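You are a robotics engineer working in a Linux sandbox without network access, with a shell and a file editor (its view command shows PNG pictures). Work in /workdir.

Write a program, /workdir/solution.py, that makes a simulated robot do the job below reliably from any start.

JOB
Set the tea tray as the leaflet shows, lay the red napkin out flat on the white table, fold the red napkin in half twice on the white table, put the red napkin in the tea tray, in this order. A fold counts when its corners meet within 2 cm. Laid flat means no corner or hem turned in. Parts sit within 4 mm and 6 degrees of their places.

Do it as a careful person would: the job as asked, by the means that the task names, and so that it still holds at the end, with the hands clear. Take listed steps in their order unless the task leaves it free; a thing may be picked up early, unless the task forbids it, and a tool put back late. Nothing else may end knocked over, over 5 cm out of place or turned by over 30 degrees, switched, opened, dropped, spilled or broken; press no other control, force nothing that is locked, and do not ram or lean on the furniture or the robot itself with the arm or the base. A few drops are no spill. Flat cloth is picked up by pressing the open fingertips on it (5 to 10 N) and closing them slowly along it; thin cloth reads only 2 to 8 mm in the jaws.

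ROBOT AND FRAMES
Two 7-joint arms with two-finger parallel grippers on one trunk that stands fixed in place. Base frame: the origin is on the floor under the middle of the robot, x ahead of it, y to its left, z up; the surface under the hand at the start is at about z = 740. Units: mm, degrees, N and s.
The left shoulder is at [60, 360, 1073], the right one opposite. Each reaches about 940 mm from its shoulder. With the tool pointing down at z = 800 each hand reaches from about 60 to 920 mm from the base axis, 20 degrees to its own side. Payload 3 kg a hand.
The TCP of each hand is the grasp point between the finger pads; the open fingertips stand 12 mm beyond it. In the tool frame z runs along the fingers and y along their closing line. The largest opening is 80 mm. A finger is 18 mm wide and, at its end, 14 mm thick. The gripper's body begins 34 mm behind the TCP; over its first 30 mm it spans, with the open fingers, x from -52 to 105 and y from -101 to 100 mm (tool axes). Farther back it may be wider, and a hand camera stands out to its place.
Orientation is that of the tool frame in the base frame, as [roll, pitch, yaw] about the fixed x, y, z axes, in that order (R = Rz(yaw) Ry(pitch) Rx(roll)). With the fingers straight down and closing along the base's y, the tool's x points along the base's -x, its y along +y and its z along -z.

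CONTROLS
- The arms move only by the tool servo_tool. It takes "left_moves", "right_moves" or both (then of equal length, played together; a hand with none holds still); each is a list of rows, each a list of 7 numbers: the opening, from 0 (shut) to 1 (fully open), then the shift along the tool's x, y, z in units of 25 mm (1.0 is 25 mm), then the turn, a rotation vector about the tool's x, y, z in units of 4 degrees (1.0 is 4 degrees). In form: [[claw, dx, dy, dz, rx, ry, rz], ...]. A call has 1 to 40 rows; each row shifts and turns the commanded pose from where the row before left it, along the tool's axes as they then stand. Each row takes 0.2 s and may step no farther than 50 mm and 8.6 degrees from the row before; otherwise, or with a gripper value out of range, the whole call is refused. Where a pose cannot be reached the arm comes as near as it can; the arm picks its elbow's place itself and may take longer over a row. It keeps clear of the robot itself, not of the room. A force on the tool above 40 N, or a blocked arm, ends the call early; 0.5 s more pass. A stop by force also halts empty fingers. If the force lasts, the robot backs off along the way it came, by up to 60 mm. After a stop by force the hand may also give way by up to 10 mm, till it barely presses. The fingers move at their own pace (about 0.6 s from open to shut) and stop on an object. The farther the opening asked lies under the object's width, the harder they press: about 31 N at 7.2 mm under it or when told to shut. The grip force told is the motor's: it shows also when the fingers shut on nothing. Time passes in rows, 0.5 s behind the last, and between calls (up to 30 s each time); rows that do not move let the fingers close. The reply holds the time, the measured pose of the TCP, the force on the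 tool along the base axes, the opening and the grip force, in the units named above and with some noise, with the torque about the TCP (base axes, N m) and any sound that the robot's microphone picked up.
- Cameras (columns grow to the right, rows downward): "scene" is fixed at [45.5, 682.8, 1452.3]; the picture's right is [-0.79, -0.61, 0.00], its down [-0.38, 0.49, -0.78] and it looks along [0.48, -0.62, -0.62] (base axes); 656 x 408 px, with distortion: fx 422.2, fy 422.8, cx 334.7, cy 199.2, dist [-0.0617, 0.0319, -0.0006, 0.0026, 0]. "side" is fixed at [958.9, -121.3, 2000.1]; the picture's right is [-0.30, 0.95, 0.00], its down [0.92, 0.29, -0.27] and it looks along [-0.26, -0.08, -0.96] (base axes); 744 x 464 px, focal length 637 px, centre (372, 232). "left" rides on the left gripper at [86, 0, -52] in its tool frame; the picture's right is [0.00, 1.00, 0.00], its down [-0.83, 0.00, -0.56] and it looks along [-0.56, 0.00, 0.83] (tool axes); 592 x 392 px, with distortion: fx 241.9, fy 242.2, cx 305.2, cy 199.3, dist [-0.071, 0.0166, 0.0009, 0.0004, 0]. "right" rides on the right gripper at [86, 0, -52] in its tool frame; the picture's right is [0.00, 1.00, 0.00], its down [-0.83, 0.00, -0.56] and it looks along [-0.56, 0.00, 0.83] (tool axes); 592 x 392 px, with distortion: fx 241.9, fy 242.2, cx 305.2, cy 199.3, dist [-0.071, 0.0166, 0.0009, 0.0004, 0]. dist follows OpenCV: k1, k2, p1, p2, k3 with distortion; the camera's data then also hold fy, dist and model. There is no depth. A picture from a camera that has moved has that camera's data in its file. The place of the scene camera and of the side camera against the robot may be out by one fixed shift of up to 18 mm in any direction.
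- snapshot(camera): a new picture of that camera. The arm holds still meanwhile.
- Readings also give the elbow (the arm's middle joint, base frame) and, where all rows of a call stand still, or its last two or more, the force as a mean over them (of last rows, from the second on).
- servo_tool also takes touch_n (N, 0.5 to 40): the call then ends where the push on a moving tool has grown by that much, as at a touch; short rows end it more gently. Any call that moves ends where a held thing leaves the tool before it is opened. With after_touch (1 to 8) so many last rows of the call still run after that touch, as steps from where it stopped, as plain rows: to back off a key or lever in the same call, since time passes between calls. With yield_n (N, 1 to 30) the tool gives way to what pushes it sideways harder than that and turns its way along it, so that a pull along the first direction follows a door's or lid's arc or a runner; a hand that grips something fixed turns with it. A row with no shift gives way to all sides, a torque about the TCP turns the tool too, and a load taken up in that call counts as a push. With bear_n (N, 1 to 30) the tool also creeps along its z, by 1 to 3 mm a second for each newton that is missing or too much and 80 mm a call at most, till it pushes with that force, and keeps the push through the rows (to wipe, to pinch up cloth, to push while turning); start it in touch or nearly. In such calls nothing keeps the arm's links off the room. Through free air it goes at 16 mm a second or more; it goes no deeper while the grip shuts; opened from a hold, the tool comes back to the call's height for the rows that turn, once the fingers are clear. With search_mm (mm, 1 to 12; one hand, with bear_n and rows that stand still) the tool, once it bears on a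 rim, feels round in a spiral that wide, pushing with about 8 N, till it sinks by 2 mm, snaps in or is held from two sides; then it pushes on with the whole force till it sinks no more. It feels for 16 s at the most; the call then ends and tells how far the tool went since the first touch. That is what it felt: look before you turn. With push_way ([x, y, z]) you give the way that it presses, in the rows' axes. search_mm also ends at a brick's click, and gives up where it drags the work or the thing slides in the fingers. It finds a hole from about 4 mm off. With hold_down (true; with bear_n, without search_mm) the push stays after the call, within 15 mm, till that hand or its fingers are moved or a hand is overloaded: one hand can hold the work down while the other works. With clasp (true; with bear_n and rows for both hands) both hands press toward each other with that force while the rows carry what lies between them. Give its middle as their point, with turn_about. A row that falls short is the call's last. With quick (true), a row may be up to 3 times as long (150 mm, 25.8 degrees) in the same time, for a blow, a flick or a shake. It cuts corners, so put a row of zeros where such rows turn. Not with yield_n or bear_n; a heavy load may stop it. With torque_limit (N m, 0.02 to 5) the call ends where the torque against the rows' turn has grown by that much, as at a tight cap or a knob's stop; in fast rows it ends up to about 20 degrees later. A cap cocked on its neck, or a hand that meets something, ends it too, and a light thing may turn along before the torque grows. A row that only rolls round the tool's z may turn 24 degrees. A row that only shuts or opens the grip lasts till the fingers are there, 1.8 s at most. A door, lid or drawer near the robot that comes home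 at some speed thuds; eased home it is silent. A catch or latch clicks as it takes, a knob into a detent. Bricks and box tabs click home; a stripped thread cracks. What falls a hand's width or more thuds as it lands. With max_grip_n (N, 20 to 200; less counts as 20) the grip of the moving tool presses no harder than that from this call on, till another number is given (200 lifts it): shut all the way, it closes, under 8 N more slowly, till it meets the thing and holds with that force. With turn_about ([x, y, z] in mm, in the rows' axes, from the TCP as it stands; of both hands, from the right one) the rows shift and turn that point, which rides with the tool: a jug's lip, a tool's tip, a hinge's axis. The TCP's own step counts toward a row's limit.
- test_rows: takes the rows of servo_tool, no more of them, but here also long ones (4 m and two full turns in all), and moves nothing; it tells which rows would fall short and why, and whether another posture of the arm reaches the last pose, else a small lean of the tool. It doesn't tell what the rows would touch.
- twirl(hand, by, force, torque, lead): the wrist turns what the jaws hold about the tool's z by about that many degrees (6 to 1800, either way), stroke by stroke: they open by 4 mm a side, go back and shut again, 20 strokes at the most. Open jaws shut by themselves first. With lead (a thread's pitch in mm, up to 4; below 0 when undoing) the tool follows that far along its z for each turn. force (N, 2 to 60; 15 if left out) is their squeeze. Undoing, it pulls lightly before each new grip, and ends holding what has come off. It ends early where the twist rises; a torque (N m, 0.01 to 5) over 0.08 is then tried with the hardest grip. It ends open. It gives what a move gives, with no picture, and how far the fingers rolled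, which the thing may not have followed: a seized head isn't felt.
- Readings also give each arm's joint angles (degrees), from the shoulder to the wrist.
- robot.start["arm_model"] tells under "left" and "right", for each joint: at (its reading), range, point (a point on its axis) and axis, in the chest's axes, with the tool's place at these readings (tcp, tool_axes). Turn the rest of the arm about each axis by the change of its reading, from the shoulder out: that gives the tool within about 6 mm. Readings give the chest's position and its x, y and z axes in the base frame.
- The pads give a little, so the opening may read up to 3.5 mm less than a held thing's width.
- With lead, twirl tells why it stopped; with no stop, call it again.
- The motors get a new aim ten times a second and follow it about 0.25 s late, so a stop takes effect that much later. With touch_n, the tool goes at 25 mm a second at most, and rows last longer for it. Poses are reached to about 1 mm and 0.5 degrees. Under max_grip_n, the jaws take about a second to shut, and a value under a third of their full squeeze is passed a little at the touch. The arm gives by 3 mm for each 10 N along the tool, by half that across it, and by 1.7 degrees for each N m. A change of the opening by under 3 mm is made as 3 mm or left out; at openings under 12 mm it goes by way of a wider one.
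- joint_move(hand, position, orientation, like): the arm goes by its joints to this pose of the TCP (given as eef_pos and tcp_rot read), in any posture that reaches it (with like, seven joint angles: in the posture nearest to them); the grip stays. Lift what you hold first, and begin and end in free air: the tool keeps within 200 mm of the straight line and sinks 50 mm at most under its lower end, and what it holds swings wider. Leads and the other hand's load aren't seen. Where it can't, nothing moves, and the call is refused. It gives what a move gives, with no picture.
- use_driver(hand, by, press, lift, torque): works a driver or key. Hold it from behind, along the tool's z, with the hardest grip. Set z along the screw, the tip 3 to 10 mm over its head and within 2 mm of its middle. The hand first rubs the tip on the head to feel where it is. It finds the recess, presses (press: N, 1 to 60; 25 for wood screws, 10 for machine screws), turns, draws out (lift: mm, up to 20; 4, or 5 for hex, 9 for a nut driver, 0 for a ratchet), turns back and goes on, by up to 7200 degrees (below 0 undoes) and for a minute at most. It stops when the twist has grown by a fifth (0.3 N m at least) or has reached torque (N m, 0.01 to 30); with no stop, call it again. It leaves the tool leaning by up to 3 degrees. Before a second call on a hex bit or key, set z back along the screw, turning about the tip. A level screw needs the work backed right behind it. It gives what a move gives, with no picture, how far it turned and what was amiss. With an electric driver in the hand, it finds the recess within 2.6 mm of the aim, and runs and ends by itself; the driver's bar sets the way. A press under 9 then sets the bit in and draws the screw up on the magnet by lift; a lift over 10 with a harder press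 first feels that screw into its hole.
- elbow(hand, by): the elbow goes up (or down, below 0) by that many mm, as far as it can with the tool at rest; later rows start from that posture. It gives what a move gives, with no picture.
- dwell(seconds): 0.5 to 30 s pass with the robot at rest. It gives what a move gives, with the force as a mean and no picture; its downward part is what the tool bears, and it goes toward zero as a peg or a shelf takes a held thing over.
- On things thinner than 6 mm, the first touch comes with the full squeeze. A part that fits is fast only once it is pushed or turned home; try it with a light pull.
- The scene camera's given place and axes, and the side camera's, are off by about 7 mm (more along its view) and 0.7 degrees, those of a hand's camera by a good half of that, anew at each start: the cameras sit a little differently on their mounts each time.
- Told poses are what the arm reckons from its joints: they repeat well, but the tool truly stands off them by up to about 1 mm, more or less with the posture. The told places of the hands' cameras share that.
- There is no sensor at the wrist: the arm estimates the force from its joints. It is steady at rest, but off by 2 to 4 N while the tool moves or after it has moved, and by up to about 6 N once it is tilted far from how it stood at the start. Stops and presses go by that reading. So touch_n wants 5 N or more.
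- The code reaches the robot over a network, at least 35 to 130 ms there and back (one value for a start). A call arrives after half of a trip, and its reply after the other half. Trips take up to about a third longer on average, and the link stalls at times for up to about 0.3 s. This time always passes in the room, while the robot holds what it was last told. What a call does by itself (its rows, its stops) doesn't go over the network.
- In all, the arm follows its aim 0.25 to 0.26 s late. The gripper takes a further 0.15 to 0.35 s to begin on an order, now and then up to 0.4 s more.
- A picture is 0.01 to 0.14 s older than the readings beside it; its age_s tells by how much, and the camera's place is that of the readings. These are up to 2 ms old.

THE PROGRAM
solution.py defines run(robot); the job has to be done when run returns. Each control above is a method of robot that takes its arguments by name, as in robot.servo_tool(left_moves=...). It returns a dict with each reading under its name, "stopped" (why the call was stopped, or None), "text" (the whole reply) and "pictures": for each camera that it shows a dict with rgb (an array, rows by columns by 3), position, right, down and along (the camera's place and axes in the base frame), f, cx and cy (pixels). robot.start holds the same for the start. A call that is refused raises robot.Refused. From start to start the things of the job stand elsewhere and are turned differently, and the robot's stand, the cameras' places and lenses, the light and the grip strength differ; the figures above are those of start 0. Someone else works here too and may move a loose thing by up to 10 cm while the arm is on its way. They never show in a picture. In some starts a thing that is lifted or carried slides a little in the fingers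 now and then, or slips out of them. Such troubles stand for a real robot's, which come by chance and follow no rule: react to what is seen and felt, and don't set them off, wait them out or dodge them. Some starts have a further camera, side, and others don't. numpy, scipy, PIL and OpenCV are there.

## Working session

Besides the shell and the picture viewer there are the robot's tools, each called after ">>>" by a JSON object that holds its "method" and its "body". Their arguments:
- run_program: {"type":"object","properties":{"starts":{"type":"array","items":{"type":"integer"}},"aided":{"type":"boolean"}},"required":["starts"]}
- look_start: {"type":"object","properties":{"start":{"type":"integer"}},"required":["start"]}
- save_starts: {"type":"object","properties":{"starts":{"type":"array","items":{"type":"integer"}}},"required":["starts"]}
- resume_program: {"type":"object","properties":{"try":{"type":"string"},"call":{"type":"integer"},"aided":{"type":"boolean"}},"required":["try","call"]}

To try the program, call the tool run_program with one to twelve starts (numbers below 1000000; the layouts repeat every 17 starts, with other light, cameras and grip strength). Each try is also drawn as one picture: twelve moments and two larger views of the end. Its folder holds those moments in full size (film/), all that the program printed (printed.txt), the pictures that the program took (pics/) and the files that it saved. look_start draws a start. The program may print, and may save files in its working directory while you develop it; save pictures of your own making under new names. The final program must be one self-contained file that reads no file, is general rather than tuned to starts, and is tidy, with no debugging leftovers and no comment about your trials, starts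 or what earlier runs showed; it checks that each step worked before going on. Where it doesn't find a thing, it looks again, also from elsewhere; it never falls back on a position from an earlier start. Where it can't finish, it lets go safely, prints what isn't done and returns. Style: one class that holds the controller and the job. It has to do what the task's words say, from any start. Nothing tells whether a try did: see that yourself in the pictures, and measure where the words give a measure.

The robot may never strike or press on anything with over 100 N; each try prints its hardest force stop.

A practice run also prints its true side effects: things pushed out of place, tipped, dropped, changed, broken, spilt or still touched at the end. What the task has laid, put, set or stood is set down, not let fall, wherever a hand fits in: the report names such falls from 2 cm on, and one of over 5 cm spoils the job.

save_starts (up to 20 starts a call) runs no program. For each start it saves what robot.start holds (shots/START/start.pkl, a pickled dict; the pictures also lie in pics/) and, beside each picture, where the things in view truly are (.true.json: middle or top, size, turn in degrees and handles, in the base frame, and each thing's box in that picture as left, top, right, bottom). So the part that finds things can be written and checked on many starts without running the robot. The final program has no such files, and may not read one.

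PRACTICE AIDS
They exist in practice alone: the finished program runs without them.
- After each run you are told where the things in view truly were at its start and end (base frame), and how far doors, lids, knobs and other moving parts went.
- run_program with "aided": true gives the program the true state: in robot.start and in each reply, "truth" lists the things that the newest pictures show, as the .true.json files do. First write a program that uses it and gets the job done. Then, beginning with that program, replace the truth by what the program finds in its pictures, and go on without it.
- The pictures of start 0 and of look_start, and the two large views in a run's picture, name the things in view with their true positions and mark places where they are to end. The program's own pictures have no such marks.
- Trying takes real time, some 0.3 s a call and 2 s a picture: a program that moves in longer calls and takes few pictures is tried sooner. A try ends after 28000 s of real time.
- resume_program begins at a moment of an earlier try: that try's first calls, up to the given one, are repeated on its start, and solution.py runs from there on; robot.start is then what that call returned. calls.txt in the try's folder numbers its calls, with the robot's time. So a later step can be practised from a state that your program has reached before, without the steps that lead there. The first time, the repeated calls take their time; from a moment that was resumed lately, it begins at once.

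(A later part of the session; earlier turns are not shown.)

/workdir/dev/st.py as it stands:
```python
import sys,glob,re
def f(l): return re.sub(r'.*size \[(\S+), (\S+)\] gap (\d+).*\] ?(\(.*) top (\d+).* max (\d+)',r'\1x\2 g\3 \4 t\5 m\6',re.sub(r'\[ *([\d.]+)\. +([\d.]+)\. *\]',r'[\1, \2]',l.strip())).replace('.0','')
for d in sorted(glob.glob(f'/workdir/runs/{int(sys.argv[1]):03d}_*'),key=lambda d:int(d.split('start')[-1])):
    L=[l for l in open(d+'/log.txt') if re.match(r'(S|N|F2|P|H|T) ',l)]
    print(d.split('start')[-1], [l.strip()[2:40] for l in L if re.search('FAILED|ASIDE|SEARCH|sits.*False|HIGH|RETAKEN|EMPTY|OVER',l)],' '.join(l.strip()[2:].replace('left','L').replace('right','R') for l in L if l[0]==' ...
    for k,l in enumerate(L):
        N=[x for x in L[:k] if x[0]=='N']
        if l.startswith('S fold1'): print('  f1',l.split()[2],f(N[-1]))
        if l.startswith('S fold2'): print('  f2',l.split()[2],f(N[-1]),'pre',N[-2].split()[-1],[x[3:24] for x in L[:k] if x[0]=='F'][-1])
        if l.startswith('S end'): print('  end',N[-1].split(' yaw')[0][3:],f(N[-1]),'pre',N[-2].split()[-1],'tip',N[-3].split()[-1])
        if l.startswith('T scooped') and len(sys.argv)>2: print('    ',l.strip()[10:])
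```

>>> {"method": "run_program", "body": {"starts": [221,228,229,230,231,232,233,245,262,242,238,247], "aided": true}}

```text
start 221: the program ran to its end; ended at 516 s after 249 calls; force stops 0; side effects: none; picture: runs/096_start221/film.png
truly, at the start (base frame, mm): tea glass middle [531.0, 30.0, 784.0], turned -82.0 degrees; tea infuser middle [610.0, -426.0, 776.0], turned -148.0 degrees; sugar pot middle [525.0, -297.0, 768.0], turned -134.0 degrees; sugar pot lid middle [522.0, -53.0, 756.0], turned 75.0 degrees; milk jug middle [496.0, -150.0, 774.0], turned 91.0 degrees; red napkin middle [694.0, 279.0, 744.0], its own corners [[735.0, 251.0, 741.0], [798.0, 460.0, 741.0], [662.0, 246.0, 741.0], [583.0, 105.0, 741.0]], 70% lying open; white table top [775.0, -67.0, 740.0], turned 90.0 degrees; tea tray top [725.0, -112.0, 747.0], turned -90.0 degrees; tea tray middle [725.0, -160.0, 750.0], turned -90.0 degrees
truly, at the end (base frame, mm): tea glass middle [811.0, -288.0, 791.0], turned -81.0 degrees; tea infuser middle [812.0, -288.0, 811.0], turned -148.0 degrees; sugar pot middle [724.0, -289.0, 775.0], turned -133.0 degrees; sugar pot lid middle [723.0, -289.0, 811.0], turned 165.0 degrees; milk jug middle [639.0, -289.0, 781.0], turned 93.0 degrees; red napkin middle [708.0, -96.0, 750.0], its own corners [[642.0, -15.0, 749.0], [641.0, -11.0, 750.0], [642.0, -19.0, 755.0], [644.0, -21.0, 748.0]], 26% lying open; white table top [775.0, -67.0, 740.0], turned 90.0 degrees; tea tray top [725.0, -112.0, 747.0], turned -90.0 degrees; pizza box right lid wing middle [540.0, 709.0, 741.0], turned to 0.0 degrees (shut 90.0, open 0.0); pizza box lid flap middle [658.0, 590.0, 741.0], turned to 0.0 degrees (shut 90.0, open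 0.0); pizza box lid middle [658.0, 713.0, 741.0], turned to 0.0 degrees (shut 90.0, open 0.0)
truly, parts that move: pizza box right lid wing turns from 90 (shut) to 0 (open) degrees: 0 at the start, 0 to 0 on the way, 0 at the end; pizza box lid flap turns from 90 (shut) to 0 (open) degrees: 0 at the start, 0 to 0 on the way, 0 at the end; pizza box lid turns from 90 (shut) to 0 (open) degrees: 0 at the start, 0 to 0 on the way, 0 at the end; pizza box left lid wing turns from 90 (shut) to 0 (open) degrees: 0 at the start, 0 to 0 on the way, 0 at the end; pizza box left back ear turns from 90 (shut) to 0 (open) degrees: 0 at the start, 0 to 0 on the way, 0 at the end

start 228: the program ran to its end; ended at 544 s after 266 calls; force stops 0; side effects: none; picture: runs/096_start228/film.png
truly, at the start (base frame, mm): tea glass middle [322.0, 116.0, 784.0], turned -125.0 degrees; tea infuser middle [422.0, -413.0, 776.0], turned 170.0 degrees; sugar pot middle [342.0, -216.0, 768.0], turned 89.0 degrees; sugar pot lid middle [290.0, 19.0, 756.0], turned -133.0 degrees; milk jug middle [325.0, -80.0, 774.0], turned 97.0 degrees; red napkin middle [442.0, 328.0, 744.0], its own corners [[479.0, 292.0, 741.0], [579.0, 487.0, 741.0], [405.0, 302.0, 741.0], [301.0, 179.0, 741.0]], 70% lying open; white table top [575.0, -17.0, 740.0], turned 90.0 degrees; tea tray top [525.0, -62.0, 747.0], turned -90.0 degrees; leaflet middle [782.0, -232.0, 873.0], turned -88.0 degrees; tea tray middle [525.0, -110.0, 750.0], turned -90.0 degrees
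truly, at the end (base frame, mm): tea glass middle [611.0, -239.0, 791.0], turned -126.0 degrees; tea infuser middle [610.0, -238.0, 811.0], turned -93.0 degrees; sugar pot middle [525.0, -238.0, 775.0], turned -1.0 degrees; sugar pot lid middle [525.0, -238.0, 811.0], turned -88.0 degrees; milk jug middle [438.0, -240.0, 781.0], turned 97.0 degrees; red napkin middle [512.0, -43.0, 750.0], its own corners [[439.0, 41.0, 748.0], [438.0, 35.0, 749.0], [440.0, 27.0, 754.0], [445.0, 29.0, 747.0]], 26% lying open; white table top [575.0, -17.0, 740.0], turned 90.0 degrees; tea tray top [525.0, -62.0, 747.0], turned -90.0 degrees; pizza box lid flap middle [458.0, 640.0, 741.0], turned to 0.0 degrees (shut 90.0, open 0.0); pizza box right lid wing middle [340.0, 759.0, 741.0], turned to 0.0 degrees (shut 90.0, open 0.0); pizza box lid middle [458.0, 763.0, 741.0], turned to 0.0 degrees (shut 90.0, open 0.0); pizza box left lid wing middle [575.0, 759.0, 741.0], turned to 0.0 degrees (shut 90.0, open 0.0); pizza box back wall middle [458.0, 890.0, 741.0], turned to -0.0 degrees (shut 90.0, open 0.0); pizza box right back ear middle [331.0, 890.0, 741.0], turned to 0.0 degrees (shut 90.0, open 0.0); pizza box left back ear middle [585.0, 890.0, 741.0], turned to 0.0 degrees (shut 90.0, open 0.0)
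truly, parts that move: pizza box lid flap turns from 90 (shut) to 0 (open) degrees: 0 at the start, 0 to 0 on the way, 0 at the end; pizza box right lid wing turns from 90 (shut) to 0 (open) degrees: 0 at the start, 0 to 0 on the way, 0 at the end; pizza box lid turns from 90 (shut) to 0 (open) degrees: 0 at the start, 0 to 0 on the way, 0 at the end; pizza box left lid wing turns from 90 (shut) to 0 (open) degrees: 0 at the start, 0 to 0 on the way, 0 at the end; pizza box back wall turns from 90 (shut) to 0 (open) degrees: -0 at the start, -0 to -0 on the way, -0 at the end; pizza box left back ear turns from 90 (shut) to 0 (open) degrees: 0 at the start, 0 to 0 on the way, 0 at the end; pizza box right back ear turns from 90 (shut) to 0 (open) degrees: 0 at the start, 0 to 0 on the way, 0 at the end

start 229: the program ran to its end; ended at 496 s after 243 calls; force stops 0; side effects: none; picture: runs/096_start229/film.png
truly, at the start (base frame, mm): tea glass middle [434.0, -35.0, 784.0], turned 114.0 degrees; tea infuser middle [467.0, -451.0, 776.0], turned 146.0 degrees; sugar pot middle [435.0, -319.0, 768.0], turned 94.0 degrees; sugar pot lid middle [401.0, -123.0, 756.0], turned 78.0 degrees; milk jug middle [443.0, -208.0, 774.0], turned -90.0 degrees; red napkin middle [637.0, 171.0, 744.0], its own corners [[671.0, 133.0, 741.0], [777.0, 326.0, 741.0], [600.0, 146.0, 741.0], [492.0, 25.0, 741.0]], 70% lying open; white table top [675.0, -117.0, 740.0], turned 90.0 degrees; tea tray top [625.0, -162.0, 747.0], turned -90.0 degrees; tea tray middle [625.0, -210.0, 750.0], turned -90.0 degrees; leaflet middle [892.0, -188.0, 873.0], turned -89.0 degrees
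truly, at the end (base frame, mm): tea glass middle [712.0, -339.0, 791.0], turned 114.0 degrees; tea infuser middle [713.0, -339.0, 811.0], turned 146.0 degrees; sugar pot middle [624.0, -340.0, 775.0], turned 65.0 degrees; sugar pot lid middle [624.0, -340.0, 811.0], turned 122.0 degrees; milk jug middle [537.0, -340.0, 781.0], turned -91.0 degrees; red napkin middle [609.0, -143.0, 750.0], its own corners [[541.0, -60.0, 749.0], [543.0, -58.0, 749.0], [544.0, -69.0, 755.0], [544.0, -68.0, 748.0]], 27% lying open; white table top [675.0, -117.0, 740.0], turned 90.0 degrees; tea tray top [625.0, -162.0, 747.0], turned -90.0 degrees; pizza box right lid wing middle [440.0, 659.0, 741.0], turned to 0.0 degrees (shut 90.0, open 0.0); pizza box lid middle [558.0, 663.0, 741.0], turned to 0.0 degrees (shut 90.0, open 0.0); pizza box lid flap middle [558.0, 540.0, 741.0], turned to 0.0 degrees (shut 90.0, open 0.0); pizza box back wall middle [558.0, 790.0, 741.0], turned to -0.0 degrees (shut 90.0, open 0.0); pizza box left lid wing middle [675.0, 659.0, 741.0], turned to 0.0 degrees (shut 90.0, open 0.0)
truly, parts that move: pizza box right lid wing turns from 90 (shut) to 0 (open) degrees: 0 at the start, 0 to 0 on the way, 0 at the end; pizza box lid turns from 90 (shut) to 0 (open) degrees: 0 at the start, 0 to 0 on the way, 0 at the end; pizza box lid flap turns from 90 (shut) to 0 (open) degrees: 0 at the start, 0 to 0 on the way, 0 at the end; pizza box left lid wing turns from 90 (shut) to 0 (open) degrees: 0 at the start, 0 to 0 on the way, 0 at the end; pizza box back wall turns from 90 (shut) to 0 (open) degrees: -0 at the start, -0 to -0 on the way, -0 at the end; pizza box left back ear turns from 90 (shut) to 0 (open) degrees: 0 at the start, 0 to 0 on the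 way, 0 at the end

start 230: the program ran to its end; ended at 498 s after 239 calls; force stops 0; side effects: none; picture: runs/096_start230/film.png
truly, at the start (base frame, mm): tea glass middle [511.0, -114.0, 784.0], turned -93.0 degrees; tea infuser middle [504.0, -400.0, 776.0], turned 177.0 degrees; sugar pot middle [654.0, -578.0, 768.0], turned -51.0 degrees; sugar pot lid middle [539.0, -194.0, 756.0], turned 80.0 degrees; milk jug middle [540.0, -300.0, 774.0], turned 167.0 degrees; red napkin middle [666.0, 147.0, 744.0], its own corners [[705.0, 116.0, 741.0], [780.0, 322.0, 741.0], [633.0, 117.0, 741.0], [545.0, -21.0, 741.0]], 70% lying open; white table top [775.0, -217.0, 740.0], turned 90.0 degrees; tea tray top [725.0, -262.0, 747.0], turned -90.0 degrees; tea tray middle [725.0, -310.0, 750.0], turned -90.0 degrees; pizza box lid flap middle [658.0, 440.0, 741.0], turned to 0.0 degrees (shut 90.0, open 0.0)
truly, at the end (base frame, mm): tea glass middle [812.0, -439.0, 791.0], turned -94.0 degrees; tea infuser middle [814.0, -440.0, 811.0], turned 177.0 degrees; sugar pot middle [724.0, -440.0, 775.0], turned -51.0 degrees; sugar pot lid middle [723.0, -441.0, 811.0], turned 142.0 degrees; milk jug middle [639.0, -439.0, 781.0], turned 167.0 degrees; red napkin middle [710.0, -244.0, 750.0], its own corners [[638.0, -168.0, 749.0], [639.0, -164.0, 749.0], [641.0, -172.0, 753.0], [641.0, -173.0, 748.0]], 26% lying open; white table top [775.0, -217.0, 740.0], turned 90.0 degrees; tea tray top [725.0, -262.0, 747.0], turned -90.0 degrees; pizza box right lid wing middle [540.0, 559.0, 741.0], turned to 0.0 degrees (shut 90.0, open 0.0); pizza box back wall middle [658.0, 690.0, 741.0], turned to -0.0 degrees (shut 90.0, open 0.0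); pizza box lid middle [658.0, 563.0, 741.0], turned to 0.0 degrees (shut 90.0, open 0.0)
truly, parts that move: pizza box lid flap turns from 90 (shut) to 0 (open) degrees: 0 at the start, 0 to 0 on the way, 0 at the end; pizza box right lid wing turns from 90 (shut) to 0 (open) degrees: 0 at the start, 0 to 0 on the way, 0 at the end; pizza box lid turns from 90 (shut) to 0 (open) degrees: 0 at the start, 0 to 0 on the way, 0 at the end; pizza box left lid wing turns from 90 (shut) to 0 (open) degrees: 0 at the start, 0 to 0 on the way, 0 at the end; pizza box back wall turns from 90 (shut) to 0 (open) degrees: -0 at the start, -0 to -0 on the way, -0 at the end; pizza box right back ear turns from 90 (shut) to 0 (open) degrees: 0 at the start, 0 to 0 on the way, 0 at the end

start 231: the program ran to its end; ended at 575 s after 274 calls; force stops 0; side effects: none; picture: runs/096_start231/film.png
truly, at the start (base frame, mm): tea glass middle [419.0, 82.0, 784.0], turned -104.0 degrees; tea infuser middle [539.0, -454.0, 776.0], turned 56.0 degrees; sugar pot middle [481.0, -341.0, 768.0], turned 2.0 degrees; sugar pot lid middle [477.0, -38.0, 756.0], turned 53.0 degrees; milk jug middle [488.0, -256.0, 774.0], turned -174.0 degrees; red napkin middle [611.0, 226.0, 744.0], its own corners [[643.0, 188.0, 741.0], [757.0, 375.0, 741.0], [572.0, 202.0, 741.0], [460.0, 85.0, 741.0]], 72% lying open; white table top [725.0, -117.0, 740.0], turned 90.0 degrees; tea tray top [675.0, -162.0, 747.0], turned -90.0 degrees; tea tray middle [675.0, -210.0, 750.0], turned -90.0 degrees; pizza box lid flap middle [608.0, 540.0, 741.0], turned to 0.0 degrees (shut 90.0, open 0.0)
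truly, at the end (base frame, mm): tea glass middle [761.0, -338.0, 791.0], turned -101.0 degrees; tea infuser middle [761.0, -337.0, 811.0], turned 97.0 degrees; sugar pot middle [675.0, -338.0, 775.0], turned -43.0 degrees; sugar pot lid middle [675.0, -337.0, 811.0], turned 54.0 degrees; milk jug middle [589.0, -339.0, 781.0], turned -178.0 degrees; red napkin middle [661.0, -141.0, 749.0], its own corners [[587.0, -65.0, 749.0], [585.0, -70.0, 749.0], [586.0, -76.0, 754.0], [591.0, -70.0, 748.0]], 26% lying open; white table top [725.0, -117.0, 740.0], turned 90.0 degrees; tea tray top [675.0, -161.0, 747.0], turned -90.0 degrees; pizza box right lid wing middle [491.0, 659.0, 741.0], turned to 0.0 degrees (shut 90.0, open 0.0); pizza box lid middle [608.0, 662.0, 741.0], turned to 0.0 degrees (shut 90.0, open 0.0); pizza box lid flap middle [608.0, 540.0, 741.0], turned to 0.0 degrees (shut 90.0, open 0.0)
truly, parts that move: pizza box lid flap turns from 90 (shut) to 0 (open) degrees: 0 at the start, 0 to 0 on the way, 0 at the end; pizza box right lid wing turns from 90 (shut) to 0 (open) degrees: 0 at the start, 0 to 0 on the way, 0 at the end; pizza box lid turns from 90 (shut) to 0 (open) degrees: 0 at the start, 0 to 0 on the way, 0 at the end; pizza box right back ear turns from 90 (shut) to 0 (open) degrees: 0 at the start, 0 to 0 on the way, 0 at the end; pizza box back wall turns from 90 (shut) to 0 (open) degrees: -0 at the start, -0 to -0 on the way, -0 at the end; pizza box right side turns from 90 (shut) to 0 (open) degrees: 0 at the start, 0 to 0 on the way, 0 at the end; pizza box left lid wing turns from 90 (shut) to 0 (open) degrees: 0 at the start, 0 to 0 on the way, 0 at the end; pizza box left back ear turns from 90 (shut) to 0 (open) degrees: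 0 at the start, 0 to 0 on the way, 0 at the end

start 232: the program ran to its end; ended at 508 s after 246 calls; force stops 0; side effects: none; picture: runs/096_start232/film.png
truly, at the start (base frame, mm): tea glass middle [480.0, 72.0, 784.0], turned 149.0 degrees; tea infuser middle [481.0, -365.0, 776.0], turned 76.0 degrees; sugar pot middle [462.0, -239.0, 768.0], turned 86.0 degrees; sugar pot lid middle [483.0, -22.0, 756.0], turned 60.0 degrees; milk jug middle [468.0, -133.0, 774.0], turned -178.0 degrees; red napkin middle [623.0, 288.0, 744.0], its own corners [[662.0, 258.0, 741.0], [736.0, 464.0, 741.0], [589.0, 257.0, 741.0], [503.0, 120.0, 741.0]], 71% lying open; white table top [725.0, -67.0, 740.0], turned 90.0 degrees; tea tray top [675.0, -112.0, 747.0], turned -90.0 degrees; tea tray middle [675.0, -160.0, 750.0], turned -90.0 degrees; leaflet middle [934.0, -174.0, 873.0], turned -87.0 degrees
truly, at the end (base frame, mm): tea glass middle [762.0, -289.0, 791.0], turned 149.0 degrees; tea infuser middle [762.0, -289.0, 811.0], turned 77.0 degrees; sugar pot middle [674.0, -290.0, 775.0], turned 56.0 degrees; sugar pot lid middle [673.0, -290.0, 811.0], turned 135.0 degrees; milk jug middle [588.0, -289.0, 781.0], turned -179.0 degrees; red napkin middle [665.0, -90.0, 750.0], its own corners [[587.0, -15.0, 749.0], [594.0, -11.0, 749.0], [603.0, -20.0, 755.0], [593.0, -18.0, 748.0]], 26% lying open; white table top [725.0, -67.0, 740.0], turned 90.0 degrees; tea tray top [675.0, -112.0, 747.0], turned -90.0 degrees; pizza box right lid wing middle [491.0, 709.0, 741.0], turned to 0.0 degrees (shut 90.0, open 0.0); pizza box lid flap middle [608.0, 590.0, 741.0], turned to 0.0 degrees (shut 90.0, open 0.0); pizza box lid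 middle [608.0, 712.0, 741.0], turned to 0.0 degrees (shut 90.0, open 0.0); pizza box back wall middle [608.0, 839.0, 741.0], turned to -0.0 degrees (shut 90.0, open 0.0)
truly, parts that move: pizza box right lid wing turns from 90 (shut) to 0 (open) degrees: 0 at the start, 0 to 0 on the way, 0 at the end; pizza box lid flap turns from 90 (shut) to 0 (open) degrees: 0 at the start, 0 to 0 on the way, 0 at the end; pizza box lid turns from 90 (shut) to 0 (open) degrees: 0 at the start, 0 to 0 on the way, 0 at the end; pizza box back wall turns from 90 (shut) to 0 (open) degrees: -0 at the start, -0 to -0 on the way, -0 at the end; pizza box left lid wing turns from 90 (shut) to 0 (open) degrees: 0 at the start, 0 to 0 on the way, 0 at the end

start 233: the program ran to its end; ended at 552 s after 268 calls; force stops 0; side effects: none; picture: runs/096_start233/film.png
truly, at the start (base frame, mm): tea glass middle [501.0, -24.0, 784.0], turned 87.0 degrees; tea infuser middle [470.0, -502.0, 776.0], turned -30.0 degrees; sugar pot middle [420.0, -335.0, 768.0], turned 45.0 degrees; sugar pot lid middle [414.0, -101.0, 756.0], turned 109.0 degrees; milk jug middle [423.0, -228.0, 774.0], turned 96.0 degrees; red napkin middle [651.0, 157.0, 744.0], its own corners [[678.0, 115.0, 741.0], [816.0, 285.0, 741.0], [609.0, 139.0, 741.0], [481.0, 39.0, 741.0]], 70% lying open; white table top [675.0, -167.0, 740.0], turned 90.0 degrees; tea tray top [625.0, -212.0, 747.0], turned -90.0 degrees; tea tray middle [625.0, -260.0, 750.0], turned -90.0 degrees
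truly, at the end (base frame, mm): tea glass middle [711.0, -387.0, 791.0], turned 87.0 degrees; tea infuser middle [711.0, -386.0, 811.0], turned -30.0 degrees; sugar pot middle [623.0, -387.0, 775.0], turned 14.0 degrees; sugar pot lid middle [623.0, -387.0, 811.0], turned 16.0 degrees; milk jug middle [537.0, -386.0, 781.0], turned 102.0 degrees; red napkin middle [611.0, -192.0, 750.0], its own corners [[536.0, -119.0, 749.0], [536.0, -117.0, 749.0], [538.0, -122.0, 751.0], [539.0, -123.0, 748.0]], 26% lying open; white table top [675.0, -167.0, 740.0], turned 90.0 degrees; tea tray top [625.0, -211.0, 747.0], turned -90.0 degrees; pizza box right lid wing middle [440.0, 609.0, 741.0], turned to 0.0 degrees (shut 90.0, open 0.0); pizza box lid middle [558.0, 613.0, 741.0], turned to 0.0 degrees (shut 90.0, open 0.0); pizza box back wall middle [558.0, 740.0, 741.0], turned to -0.0 degrees (shut 90.0, open 0.0); pizza box lid flap middle [558.0, 490.0, 741.0], turned to 0.0 degrees (shut 90.0, open 0.0); pizza box middle [558.0, 872.0, 741.0], turned -180.0 degrees; pizza box left lid wing middle [675.0, 609.0, 741.0], turned to 0.0 degrees (shut 90.0, open 0.0); tea tray middle [625.0, -259.0, 750.0], turned -90.0 degrees; pizza box left back ear middle [685.0, 740.0, 741.0], turned to 0.0 degrees (shut 90.0, open 0.0)
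truly, parts that move: pizza box lid turns from 90 (shut) to 0 (open) degrees: 0 at the start, 0 to 0 on the way, 0 at the end; pizza box lid flap turns from 90 (shut) to 0 (open) degrees: 0 at the start, 0 to 0 on the way, 0 at the end; pizza box left lid wing turns from 90 (shut) to 0 (open) degrees: 0 at the start, 0 to 0 on the way, 0 at the end; pizza box back wall turns from 90 (shut) to 0 (open) degrees: -0 at the start, -0 to -0 on the way, -0 at the end; pizza box left back ear turns from 90 (shut) to 0 (open) degrees: 0 at the start, 0 to 0 on the way, 0 at the end; pizza box right lid wing turns from 90 (shut) to 0 (open) degrees: 0 at the start, 0 to 0 on the way, 0 at the end

start 245: the program ran to its end; ended at 577 s after 297 calls; force stops 0; side effects: none; picture: runs/096_start245/film.png
truly, at the start (base frame, mm): tea glass middle [322.0, 116.0, 784.0], turned -125.0 degrees; tea infuser middle [422.0, -413.0, 776.0], turned 170.0 degrees; sugar pot middle [342.0, -216.0, 768.0], turned 89.0 degrees; sugar pot lid middle [290.0, 19.0, 756.0], turned -133.0 degrees; milk jug middle [325.0, -80.0, 774.0], turned 97.0 degrees; red napkin middle [442.0, 328.0, 744.0], its own corners [[479.0, 292.0, 741.0], [579.0, 487.0, 741.0], [405.0, 302.0, 741.0], [301.0, 179.0, 741.0]], 70% lying open; white table top [575.0, -17.0, 740.0], turned 90.0 degrees; tea tray top [525.0, -62.0, 747.0], turned -90.0 degrees; tea tray middle [525.0, -110.0, 750.0], turned -90.0 degrees; leaflet middle [782.0, -232.0, 873.0], turned -88.0 degrees
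truly, at the end (base frame, mm): tea glass middle [612.0, -239.0, 791.0], turned -126.0 degrees; tea infuser middle [613.0, -238.0, 811.0], turned 170.0 degrees; sugar pot middle [524.0, -239.0, 775.0], turned 0.0 degrees; sugar pot lid middle [523.0, -238.0, 811.0], turned -87.0 degrees; milk jug middle [439.0, -239.0, 781.0], turned 97.0 degrees; red napkin middle [527.0, -69.0, 761.0], its own corners [[447.0, 24.0, 749.0], [474.0, 34.0, 760.0], [602.0, -116.0, 748.0], [453.0, 14.0, 748.0]], 28% lying open; white table top [575.0, -17.0, 740.0], turned 90.0 degrees; tea tray top [525.0, -62.0, 747.0], turned -90.0 degrees; pizza box lid flap middle [458.0, 640.0, 741.0], turned to 0.0 degrees (shut 90.0, open 0.0); pizza box right lid wing middle [340.0, 759.0, 741.0], turned to 0.0 degrees (shut 90.0, open 0.0); pizza box lid middle [458.0, 763.0, 741.0], turned to 0.0 degrees (shut 90.0, open 0.0); pizza box left lid wing middle [575.0, 759.0, 741.0], turned to 0.0 degrees (shut 90.0, open 0.0); pizza box back wall middle [458.0, 890.0, 741.0], turned to -0.0 degrees (shut 90.0, open 0.0); pizza box left back ear middle [585.0, 890.0, 741.0], turned to 0.0 degrees (shut 90.0, open 0.0)
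truly, parts that move: pizza box lid flap turns from 90 (shut) to 0 (open) degrees: 0 at the start, 0 to 0 on the way, 0 at the end; pizza box right lid wing turns from 90 (shut) to 0 (open) degrees: 0 at the start, 0 to 0 on the way, 0 at the end; pizza box lid turns from 90 (shut) to 0 (open) degrees: 0 at the start, 0 to 0 on the way, 0 at the end; pizza box left lid wing turns from 90 (shut) to 0 (open) degrees: 0 at the start, 0 to 0 on the way, 0 at the end; pizza box back wall turns from 90 (shut) to 0 (open) degrees: -0 at the start, -0 to -0 on the way, -0 at the end; pizza box left back ear turns from 90 (shut) to 0 (open) degrees: 0 at the start, 0 to 0 on the way, 0 at the end; pizza box right back ear turns from 90 (shut) to 0 (open) degrees: 0 at the start, 0 to 0 on the way, 0 at the end

start 262: the program ran to its end; ended at 509 s after 256 calls; force stops 0; side effects: none; picture: runs/096_start262/film.png
truly, at the start (base frame, mm): tea glass middle [322.0, 116.0, 784.0], turned -125.0 degrees; tea infuser middle [422.0, -413.0, 776.0], turned 170.0 degrees; sugar pot middle [342.0, -216.0, 768.0], turned 89.0 degrees; sugar pot lid middle [290.0, 19.0, 756.0], turned -133.0 degrees; milk jug middle [325.0, -80.0, 774.0], turned 97.0 degrees; red napkin middle [442.0, 328.0, 744.0], its own corners [[479.0, 292.0, 741.0], [579.0, 487.0, 741.0], [405.0, 302.0, 741.0], [301.0, 179.0, 741.0]], 70% lying open; white table top [575.0, -17.0, 740.0], turned 90.0 degrees; tea tray top [525.0, -62.0, 747.0], turned -90.0 degrees; tea tray middle [525.0, -110.0, 750.0], turned -90.0 degrees; leaflet middle [782.0, -232.0, 873.0], turned -88.0 degrees
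truly, at the end (base frame, mm): tea glass middle [611.0, -238.0, 791.0], turned -125.0 degrees; tea infuser middle [612.0, -238.0, 811.0], turned 170.0 degrees; sugar pot middle [524.0, -240.0, 775.0], turned -1.0 degrees; sugar pot lid middle [525.0, -239.0, 811.0], turned -87.0 degrees; milk jug middle [439.0, -239.0, 781.0], turned 97.0 degrees; red napkin middle [515.0, -52.0, 754.0], its own corners [[444.0, 23.0, 748.0], [435.0, 34.0, 748.0], [437.0, 28.0, 753.0], [433.0, -47.0, 751.0]], 28% lying open; white table top [575.0, -17.0, 740.0], turned 90.0 degrees; tea tray top [525.0, -62.0, 747.0], turned -90.0 degrees; pizza box lid flap middle [458.0, 640.0, 741.0], turned to 0.0 degrees (shut 90.0, open 0.0); pizza box right lid wing middle [340.0, 759.0, 741.0], turned to 0.0 degrees (shut 90.0, open 0.0); pizza box lid middle [458.0, 763.0, 741.0], turned to 0.0 degrees (shut 90.0, open 0.0); pizza box left lid wing middle [575.0, 759.0, 741.0], turned to 0.0 degrees (shut 90.0, open 0.0); pizza box back wall middle [458.0, 890.0, 741.0], turned to -0.0 degrees (shut 90.0, open 0.0); pizza box left back ear middle [585.0, 890.0, 741.0], turned to 0.0 degrees (shut 90.0, open 0.0)
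truly, parts that move: pizza box lid flap turns from 90 (shut) to 0 (open) degrees: 0 at the start, 0 to 0 on the way, 0 at the end; pizza box right lid wing turns from 90 (shut) to 0 (open) degrees: 0 at the start, 0 to 0 on the way, 0 at the end; pizza box lid turns from 90 (shut) to 0 (open) degrees: 0 at the start, 0 to 0 on the way, 0 at the end; pizza box left lid wing turns from 90 (shut) to 0 (open) degrees: 0 at the start, 0 to 0 on the way, 0 at the end; pizza box back wall turns from 90 (shut) to 0 (open) degrees: -0 at the start, -0 to -0 on the way, -0 at the end; pizza box right back ear turns from 90 (shut) to 0 (open) degrees: 0 at the start, 0 to 0 on the way, 0 at the end; pizza box left back ear turns from 90 (shut) to 0 (open) degrees: 0 at the start, 0 to 0 on the way, 0 at the end

start 242: the program ran to its end; ended at 533 s after 257 calls; force stops 0; side effects: none; picture: runs/096_start242/film.png
truly, at the start (base frame, mm): tea glass middle [372.0, -89.0, 784.0], turned 69.0 degrees; tea infuser middle [379.0, -534.0, 776.0], turned -179.0 degrees; sugar pot middle [490.0, -608.0, 768.0], turned -135.0 degrees; sugar pot lid middle [388.0, -200.0, 756.0], turned 163.0 degrees; milk jug middle [329.0, -315.0, 774.0], turned 27.0 degrees; red napkin middle [588.0, 85.0, 744.0], its own corners [[623.0, 48.0, 741.0], [724.0, 243.0, 741.0], [551.0, 58.0, 741.0], [447.0, -65.0, 741.0]], 70% lying open; white table top [625.0, -217.0, 740.0], turned 90.0 degrees; tea tray top [575.0, -262.0, 747.0], turned -90.0 degrees; tea tray middle [575.0, -310.0, 750.0], turned -90.0 degrees; leaflet middle [846.0, -321.0, 873.0], turned -89.0 degrees
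truly, at the end (base frame, mm): tea glass middle [660.0, -439.0, 791.0], turned 69.0 degrees; tea infuser middle [660.0, -438.0, 811.0], turned -179.0 degrees; sugar pot middle [575.0, -438.0, 775.0], turned -134.0 degrees; sugar pot lid middle [575.0, -438.0, 811.0], turned -123.0 degrees; milk jug middle [490.0, -439.0, 781.0], turned 27.0 degrees; red napkin middle [558.0, -247.0, 749.0], its own corners [[490.0, -165.0, 749.0], [489.0, -166.0, 750.0], [490.0, -172.0, 753.0], [492.0, -170.0, 748.0]], 27% lying open; white table top [625.0, -217.0, 740.0], turned 90.0 degrees; tea tray top [575.0, -262.0, 747.0], turned -90.0 degrees; pizza box right lid wing middle [390.0, 559.0, 741.0], turned to 0.0 degrees (shut 90.0, open 0.0); pizza box back wall middle [508.0, 690.0, 741.0], turned to -0.0 degrees (shut 90.0, open 0.0); pizza box lid middle [508.0, 563.0, 741.0], turned to 0.0 degrees (shut 90.0, open 0.0); tea tray middle [575.0, -310.0, 750.0], turned -90.0 degrees; pizza box lid flap middle [508.0, 440.0, 741.0], turned to 0.0 degrees (shut 90.0, open 0.0); pizza box left back ear middle [635.0, 690.0, 741.0], turned to 0.0 degrees (shut 90.0, open 0.0); pizza box left lid wing middle [625.0, 559.0, 741.0], turned to 0.0 degrees (shut 90.0, open 0.0); pizza box left side middle [635.0, 822.0, 741.0], turned to 0.0 degrees (shut 90.0, open 0.0)
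truly, parts that move: pizza box lid turns from 90 (shut) to 0 (open) degrees: 0 at the start, 0 to 0 on the way, 0 at the end; pizza box lid flap turns from 90 (shut) to 0 (open) degrees: 0 at the start, 0 to 0 on the way, 0 at the end; pizza box left back ear turns from 90 (shut) to 0 (open) degrees: 0 at the start, 0 to 0 on the way, 0 at the end; pizza box left lid wing turns from 90 (shut) to 0 (open) degrees: 0 at the start, 0 to 0 on the way, 0 at the end; pizza box right lid wing turns from 90 (shut) to 0 (open) degrees: 0 at the start, 0 to 0 on the way, 0 at the end; pizza box back wall turns from 90 (shut) to 0 (open) degrees: -0 at the start, -0 to -0 on the way, -0 at the end; pizza box left side turns from 90 (shut) to 0 (open) degrees: 0 at the start, 0 to 0 on the way, 0 at the end

start 238: the program ran to its end; ended at 518 s after 247 calls; force stops 0; side effects: none; picture: runs/096_start238/film.png
truly, at the start (base frame, mm): tea glass middle [531.0, 30.0, 784.0], turned -82.0 degrees; tea infuser middle [610.0, -426.0, 776.0], turned -148.0 degrees; sugar pot middle [525.0, -297.0, 768.0], turned -134.0 degrees; sugar pot lid middle [522.0, -53.0, 756.0], turned 75.0 degrees; milk jug middle [496.0, -150.0, 774.0], turned 91.0 degrees; red napkin middle [694.0, 279.0, 744.0], its own corners [[735.0, 251.0, 741.0], [798.0, 460.0, 741.0], [662.0, 246.0, 741.0], [583.0, 105.0, 741.0]], 70% lying open; white table top [775.0, -67.0, 740.0], turned 90.0 degrees; tea tray top [725.0, -112.0, 747.0], turned -90.0 degrees; tea tray middle [725.0, -160.0, 750.0], turned -90.0 degrees; pizza box lid flap middle [658.0, 590.0, 741.0], turned to 0.0 degrees (shut 90.0, open 0.0); leaflet middle [995.0, -209.0, 873.0], turned -91.0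 degrees
truly, at the end (base frame, mm): tea glass middle [811.0, -288.0, 791.0], turned -82.0 degrees; tea infuser middle [812.0, -287.0, 811.0], turned -149.0 degrees; sugar pot middle [724.0, -289.0, 775.0], turned -133.0 degrees; sugar pot lid middle [724.0, -288.0, 811.0], turned 166.0 degrees; milk jug middle [639.0, -289.0, 781.0], turned 91.0 degrees; red napkin middle [709.0, -95.0, 750.0], its own corners [[642.0, -10.0, 749.0], [641.0, -12.0, 749.0], [641.0, -19.0, 752.0], [647.0, -19.0, 748.0]], 26% lying open; white table top [775.0, -67.0, 740.0], turned 90.0 degrees; tea tray top [725.0, -112.0, 747.0], turned -90.0 degrees; pizza box right lid wing middle [540.0, 709.0, 741.0], turned to 0.0 degrees (shut 90.0, open 0.0); pizza box right back ear middle [531.0, 840.0, 741.0], turned to 0.0 degrees (shut 90.0, open 0.0); pizza box lid flap middle [658.0, 590.0, 741.0], turned to 0.0 degrees (shut 90.0, open 0.0); pizza box lid middle [658.0, 713.0, 741.0], turned to 0.0 degrees (shut 90.0, open 0.0)
truly, parts that move: pizza box lid flap turns from 90 (shut) to 0 (open) degrees: 0 at the start, 0 to 0 on the way, 0 at the end; pizza box right lid wing turns from 90 (shut) to 0 (open) degrees: 0 at the start, 0 to 0 on the way, 0 at the end; pizza box right back ear turns from 90 (shut) to 0 (open) degrees: 0 at the start, 0 to 0 on the way, 0 at the end; pizza box lid turns from 90 (shut) to 0 (open) degrees: 0 at the start, 0 to 0 on the way, 0 at the end; pizza box left lid wing turns from 90 (shut) to 0 (open) degrees: 0 at the start, 0 to 0 on the way, 0 at the end; pizza box back wall turns from 90 (shut) to 0 (open) degrees: -0 at the start, -0 to -0 on the way, -0 at the end

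start 247: the program ran to its end; ended at 513 s after 252 calls; force stops 0; side effects: none; picture: runs/096_start247/film.png
truly, at the start (base frame, mm): tea glass middle [511.0, -114.0, 784.0], turned -93.0 degrees; tea infuser middle [504.0, -400.0, 776.0], turned 177.0 degrees; sugar pot middle [654.0, -578.0, 768.0], turned -51.0 degrees; sugar pot lid middle [539.0, -194.0, 756.0], turned 80.0 degrees; milk jug middle [540.0, -300.0, 774.0], turned 167.0 degrees; red napkin middle [666.0, 147.0, 744.0], its own corners [[705.0, 116.0, 741.0], [780.0, 322.0, 741.0], [633.0, 117.0, 741.0], [545.0, -21.0, 741.0]], 70% lying open; white table top [775.0, -217.0, 740.0], turned 90.0 degrees; tea tray top [725.0, -262.0, 747.0], turned -90.0 degrees; tea tray middle [725.0, -310.0, 750.0], turned -90.0 degrees; pizza box lid flap middle [658.0, 440.0, 741.0], turned to 0.0 degrees (shut 90.0, open 0.0)
truly, at the end (base frame, mm): tea glass middle [811.0, -439.0, 791.0], turned -93.0 degrees; tea infuser middle [812.0, -440.0, 811.0], turned 177.0 degrees; sugar pot middle [725.0, -440.0, 775.0], turned -51.0 degrees; sugar pot lid middle [724.0, -440.0, 811.0], turned 141.0 degrees; milk jug middle [640.0, -439.0, 781.0], turned 167.0 degrees; red napkin middle [713.0, -245.0, 749.0], its own corners [[638.0, -163.0, 748.0], [643.0, -168.0, 750.0], [646.0, -173.0, 751.0], [644.0, -169.0, 748.0]], 27% lying open; white table top [775.0, -217.0, 740.0], turned 90.0 degrees; tea tray top [725.0, -262.0, 747.0], turned -90.0 degrees; pizza box right back ear middle [531.0, 690.0, 741.0], turned to 0.0 degrees (shut 90.0, open 0.0); pizza box right lid wing middle [540.0, 559.0, 741.0], turned to 0.0 degrees (shut 90.0, open 0.0); pizza box right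 side middle [531.0, 822.0, 741.0], turned to 0.0 degrees (shut 90.0, open 0.0); pizza box back wall middle [658.0, 690.0, 741.0], turned to -0.0 degrees (shut 90.0, open 0.0); pizza box lid middle [658.0, 563.0, 741.0], turned to 0.0 degrees (shut 90.0, open 0.0)
truly, parts that move: pizza box lid flap turns from 90 (shut) to 0 (open) degrees: 0 at the start, 0 to 0 on the way, 0 at the end; pizza box right back ear turns from 90 (shut) to 0 (open) degrees: 0 at the start, 0 to 0 on the way, 0 at the end; pizza box right lid wing turns from 90 (shut) to 0 (open) degrees: 0 at the start, 0 to 0 on the way, 0 at the end; pizza box right side turns from 90 (shut) to 0 (open) degrees: 0 at the start, 0 to 0 on the way, 0 at the end; pizza box back wall turns from 90 (shut) to 0 (open) degrees: -0 at the start, -0 to -0 on the way, -0 at the end; pizza box lid turns from 90 (shut) to 0 (open) degrees: 0 at the start, 0 to 0 on the way, 0 at the end; pizza box left lid wing turns from 90 (shut) to 0 (open) degrees: 0 at the start, 0 to 0 on the way, 0 at the end; pizza box left back ear turns from 90 (shut) to 0 (open) degrees: 0 at the start, 0 to 0 on the way, 0 at the end
```

```bash
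cd /workdir; python3 dev/st.py 96 v | grep -A7 -E "^(228|232|245|262)" | cut -c1-170; for s in 245 262; do echo == $s; awk '/^S fold2/{p=1} p' runs/096_start$s/log.txt | grep -E "^(N|T|H|R|S)|scoop|let_go|TEXT" | grep -v snap | cut -c1-190; done
```

```text
228 ['SEARCH tea infuser'] L 2.1 R 2.1 R 2.6 R 3.1
  f1 178 162x321 g11 (-22,-312,2) (0,0,2) (-6,7,1) (-29,-305,1) t754 m319
     right open 2.6 lean 32 (-74,24,12) (-58,36,-14)
  f2 218 169x161 g11 (2,0,2) (0,0,2) (-6,-4,10) (-5,-7,1) t762 m12 pre 21 drawn 16.4 depth 1.6 
     right open 3.1 lean 23 (-5,0,31) (-1,-1,36) (0,-1,33) (-2,0,18)
  end [-7. 65.] 167x171 g8 (1,6,8) (0,0,9) (2,-8,14) (7,-6,7) t765 m15 pre 15 tip 13
229 [] L 2.0 R 2.0 R 2.2 R 3.2
  f1 168 164x320 g10 (8,-313,2) (0,0,2) (-5,10,1) (2,-305,1) t754 m323
--
232 [] L 1.9 R 1.9 L 10.3 R 3.1
  f1 171 159x320 g9 (3,-310,3) (0,0,2) (-6,8,1) (-4,-306,2) t755 m318
     left open 10.3 lean 32 (70,-23,10) (57,-29,7)
  f2 205 166x162 g9 (-8,4,2) (0,0,2) (-7,-12,10) (-9,-3,1) t767 m18 pre 18 drawn 6.0 depth -6.0 
     right open 3.1 lean 32 (0,0,31) (-8,0,36) (-10,0,26) (-2,1,22)
  end [-3. 67.] 173x166 g10 (-7,-4,9) (0,0,9) (9,-9,15) (-1,-7,8) t768 m18 pre 18 tip 21
233 ['TAKE FAILED sugar pot lid', 'ASIDE sugar pot lid', 'HIGH milk jug 5.3', 'HIGH milk jug 6.4', 'HIGH milk jug 6.2'] L 2.1 R 2.1 R 2.3 R 3.2
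  f1 193 160x321 g9 (-1,-311,2) (0,0,2) (-5,12,1) (-6,-306,1) t755 m323
--
245 ['right 2.3  EMPTY', 'FAILED the napkin does not lie folded '] L 2.0 R 2.0 R 2.3 R 2.3  EMPTY R 2.9
  f1 187 159x323 g10 (-16,-314,2) (0,0,2) (-6,8,1) (-23,-303,1) t756 m322
     right open 2.3 lean 23 (-73,28,9) (-55,38,-16)
  f2 232 177x165 g14 (-14,-2,1) (0,0,1) (-75,-22,21) (-23,-9,1) t767 m81 pre 81 drawn 15.0 depth 1.5 
     right open 2.3 lean 23 (1,0,16) (-4,10,27) (31,-30,-27) (4,0,1)
     right open 2.9 lean 23 (-1,0,18) (-7,10,23) (27,-34,-27) (0,0,6)
247 [] L 2.0 R 2.0 L 2.3 R 3.2
  f1 171 161x325 g10 (-16,-314,1) (0,0,2) (-5,10,1) (-20,-304,1) t755 m324
--
262 ['FAILED the napkin does not lie folded '] L 2.0 R 2.0 R 2.4 R 2.8
  f1 169 159x322 g10 (-15,-313,1) (0,0,2) (-6,9,1) (-21,-303,1) t755 m322
     right open 2.4 lean 23 (-71,26,10) (-51,34,-16)
  f2 214 172x164 g12 (-12,-4,1) (0,0,1) (-4,-6,11) (-21,-9,1) t765 m23 pre 23 drawn 18.0 depth 1.5 
     right open 2.8 lean 23 (1,0,17) (0,10,23) (1,0,33) (5,2,-1)
== 245
S fold2 232 tray [524.3, -109.3, 0.1] [525.0, -110.0, 750.0] edges [-274.7, 632.8, -450.5] mount [-3.8, 2.0, 6.3, 0.2, -0.1, 0.2] [3.5, 0.3, 2.7, -0.4, 0.3, -0.5]
N c[-147.  308.] yaw -44.5 size [171. 163.] gap 8 | [263 199](13,-6,2) (0,0,1) (76,-32,9) (24,-7,1) top 763.0 max 83
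N c[-192.  286.] yaw -44.5 size [171. 163.] gap 8 | [219 177](12,-5,1) (0,0,0) (75,-32,9) (23,-7,0) top 763.0 max 82
  #245 [497] scoop/carry_to_tray right n=16 [242.5, 175.8, 804.9] [-168.3, 0.1, -90.0] F [-1.3, -0.6, 1.5] open 80.0 
R right hand would fall short: row 5, 6 (row 5: the arm would meet the robot's body; short by 9.0 mm and 3.0 degrees; another posture of the arm reaches the last pose)
R right hand would fall short: row 5, 6 (row 5: the arm would meet the robot's body; short by 8.0 mm and 2.0 degrees; another posture of the arm reaches the last pose)
R right hand would fall short: row 6 (row 6: the arm would meet the robot's body; short by 15.0 mm and 1.0 degrees; another posture of the arm reaches the last pose)
R right hand would fall short: row 6 (row 6: the arm would meet the robot's body; short by 15.0 mm and 1.0 degrees; another posture of the arm reaches the last pose)
R right hand would fall short: row 6 (row 6: the arm would meet the robot's body; short by 15.0 mm and 1.0 degrees; another posture of the arm reaches the last pose)
  #256 [501] scoop/carry_to_tray right n=26 [253.7, 176.3, 747.7] [-157.2, -0.3, -90.1] F [-1.0, -0.8, 0.1] open 80.0 
     TEXT ["right hand out of reach, approached as far as the arm can: row 13 (row 13: the arm would meet the robot's body; short by 3.0 mm and 0.0 degrees)"]
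  #257 [506] scoop/carry_to_tray right n=20 [251.5, 175.5, 767.7] [-157.1, 0.1, -89.8] F [1.1, -0.5, 1.7] open 2.3 
T scooped right open 2.3 lean 23 (1,0,16) (-4,10,27) (31,-30,-27) (4,0,1)
H right 2.3  EMPTY
  #259 [511] let_go/scoop right n=22 [244.6, 174.8, 805.0] [-168.1, 0.0, -90.0] F [-1.1, -0.9, 0.6] open 79.5 
N c[-201.  284.] yaw -45.0 size [170. 165.] gap 11 | [217 177](9,-5,1) (0,0,-8) (73,-34,4) (19,-5,0) top 763.0 max 81
N c[-197.  287.] yaw -45.0 size [171. 163.] gap 7 | [220 177](9,-4,1) (0,0,-8) (74,-32,4) (20,-5,0) top 762.0 max 82
  #268 [528] scoop/carry_to_tray right n=16 [243.2, 172.7, 805.0] [-168.0, 0.3, -90.1] F [-1.3, 1.4, 1.3] open 79.8 
R right hand would fall short: row 5, 6 (row 5: the arm would meet the robot's body; short by 9.0 mm and 3.0 degrees; another posture of the arm reaches the last pose)
R right hand would fall short: row 5, 6 (row 5: the arm would meet the robot's body; short by 8.0 mm and 2.0 degrees; another posture of the arm reaches the last pose)
R right hand would fall short: row 5, 6 (row 5: the arm would meet the robot's body; short by 4.0 mm and 0.0 degrees; another posture of the arm reaches the last pose)
R right hand would fall short: row 5, 6 (row 5: the arm would meet the robot's body; short by 4.0 mm and 0.0 degrees; another posture of the arm reaches the last pose)
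R right hand would fall short: row 5, 6 (row 5: the arm would meet the robot's body; short by 4.0 mm and 0.0 degrees; another posture of the arm reaches the last pose)
  #279 [532] scoop/carry_to_tray right n=26 [252.3, 173.2, 747.2] [-157.6, -0.1, -89.9] F [-0.2, -1.0, 0.2] open 79.8 
     TEXT ["right hand out of reach, approached as far as the arm can: row 13 (row 13: the arm would meet the robot's body; short by 4.0 mm and 0.0 degrees)"]
  #280 [537] scoop/carry_to_tray right n=21 [251.2, 172.4, 768.1] [-157.1, 0.0, -89.9] F [-0.1, -0.1, 0.4] open 2.9 
T scooped right open 2.9 lean 23 (-1,0,18) (-7,10,23) (27,-34,-27) (0,0,6)
H right 2.9  
N c[14. 40.] yaw 4.5 size [177. 222.] gap 36 | [466  30](-19,-6,8) (0,0,28) (136,-146,8) (-13,-16,8) top 802.0 max 209
N c[12. 40.] yaw 4.5 size [173. 224.] gap 37 | [474  34](-27,-10,9) (0,0,20) (128,-150,8) (-21,-20,8) top 802.0 max 209
S FAILED the napkin does not lie folded within the tray
== 262
S fold2 214 tray [525.0, -109.3, 0.2] [525.0, -110.0, 750.0] edges [-274.3, 632.7, -450.0] mount [0.1, 5.9, 4.8, 0.0, -0.1, -0.0] [3.9, 0.4, 8.6, 0.0, 0.2, 0.0]
N c[-144.  307.] yaw 44.5 size [164. 168.] gap 7 | [267 201](12,-6,1) (0,0,1) (8,1,12) (22,-8,1) top 764.0 max 23
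N c[-191.  287.] yaw -45.0 size [168. 162.] gap 6 | [220 179](12,-6,1) (0,0,0) (8,1,12) (22,-8,0) top 762.0 max 23
  #227 [459] scoop/carry_to_tray right n=16 [244.5, 178.2, 805.5] [-168.1, -0.1, -90.1] F [1.3, 0.6, -0.4] open 80.0 
R right hand would fall short: row 5, 6 (row 5: the arm would meet the robot's body; short by 9.0 mm and 4.0 degrees; another posture of the arm reaches the last pose)
R right hand would fall short: row 5, 6 (row 5: the arm would meet the robot's body; short by 9.0 mm and 2.0 degrees; another posture of the arm reaches the last pose)
R right hand would fall short: row 5, 6 (row 5: the arm would meet the robot's body; short by 6.0 mm and 0.0 degrees; another posture of the arm reaches the last pose)
R right hand would fall short: row 5, 6 (row 5: the arm would meet the robot's body; short by 6.0 mm and 0.0 degrees; another posture of the arm reaches the last pose)
R right hand would fall short: row 5, 6 (row 5: the arm would meet the robot's body; short by 6.0 mm and 0.0 degrees; another posture of the arm reaches the last pose)
  #238 [464] scoop/carry_to_tray right n=26 [250.0, 177.1, 747.2] [-157.7, 0.2, -90.2] F [1.1, 0.6, -0.6] open 80.0 
     TEXT ["right hand out of reach, approached as far as the arm can: row 13 (row 13: the arm would meet the robot's body; short by 5.0 mm and 0.0 degrees)"]
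  #239 [469] scoop/carry_to_tray right n=21 [251.7, 177.6, 768.8] [-157.0, 0.0, -90.1] F [2.2, 0.8, 0.9] open 2.8 
T scooped right open 2.8 lean 23 (1,0,17) (0,10,23) (1,0,33) (5,2,-1)
H right 2.8  
N c[-3. 56.] yaw 2.5 size [176. 192.] gap 22 | [435  35](9,-12,8) (0,0,8) (2,-7,14) (-2,-82,11) top 786.0 max 82
N c[-3. 57.] yaw 3.0 size [175. 192.] gap 21 | [435  34](9,-11,8) (0,0,8) (2,-6,13) (-2,-81,11) top 786.0 max 81
S FAILED the napkin does not lie folded within the tray
```

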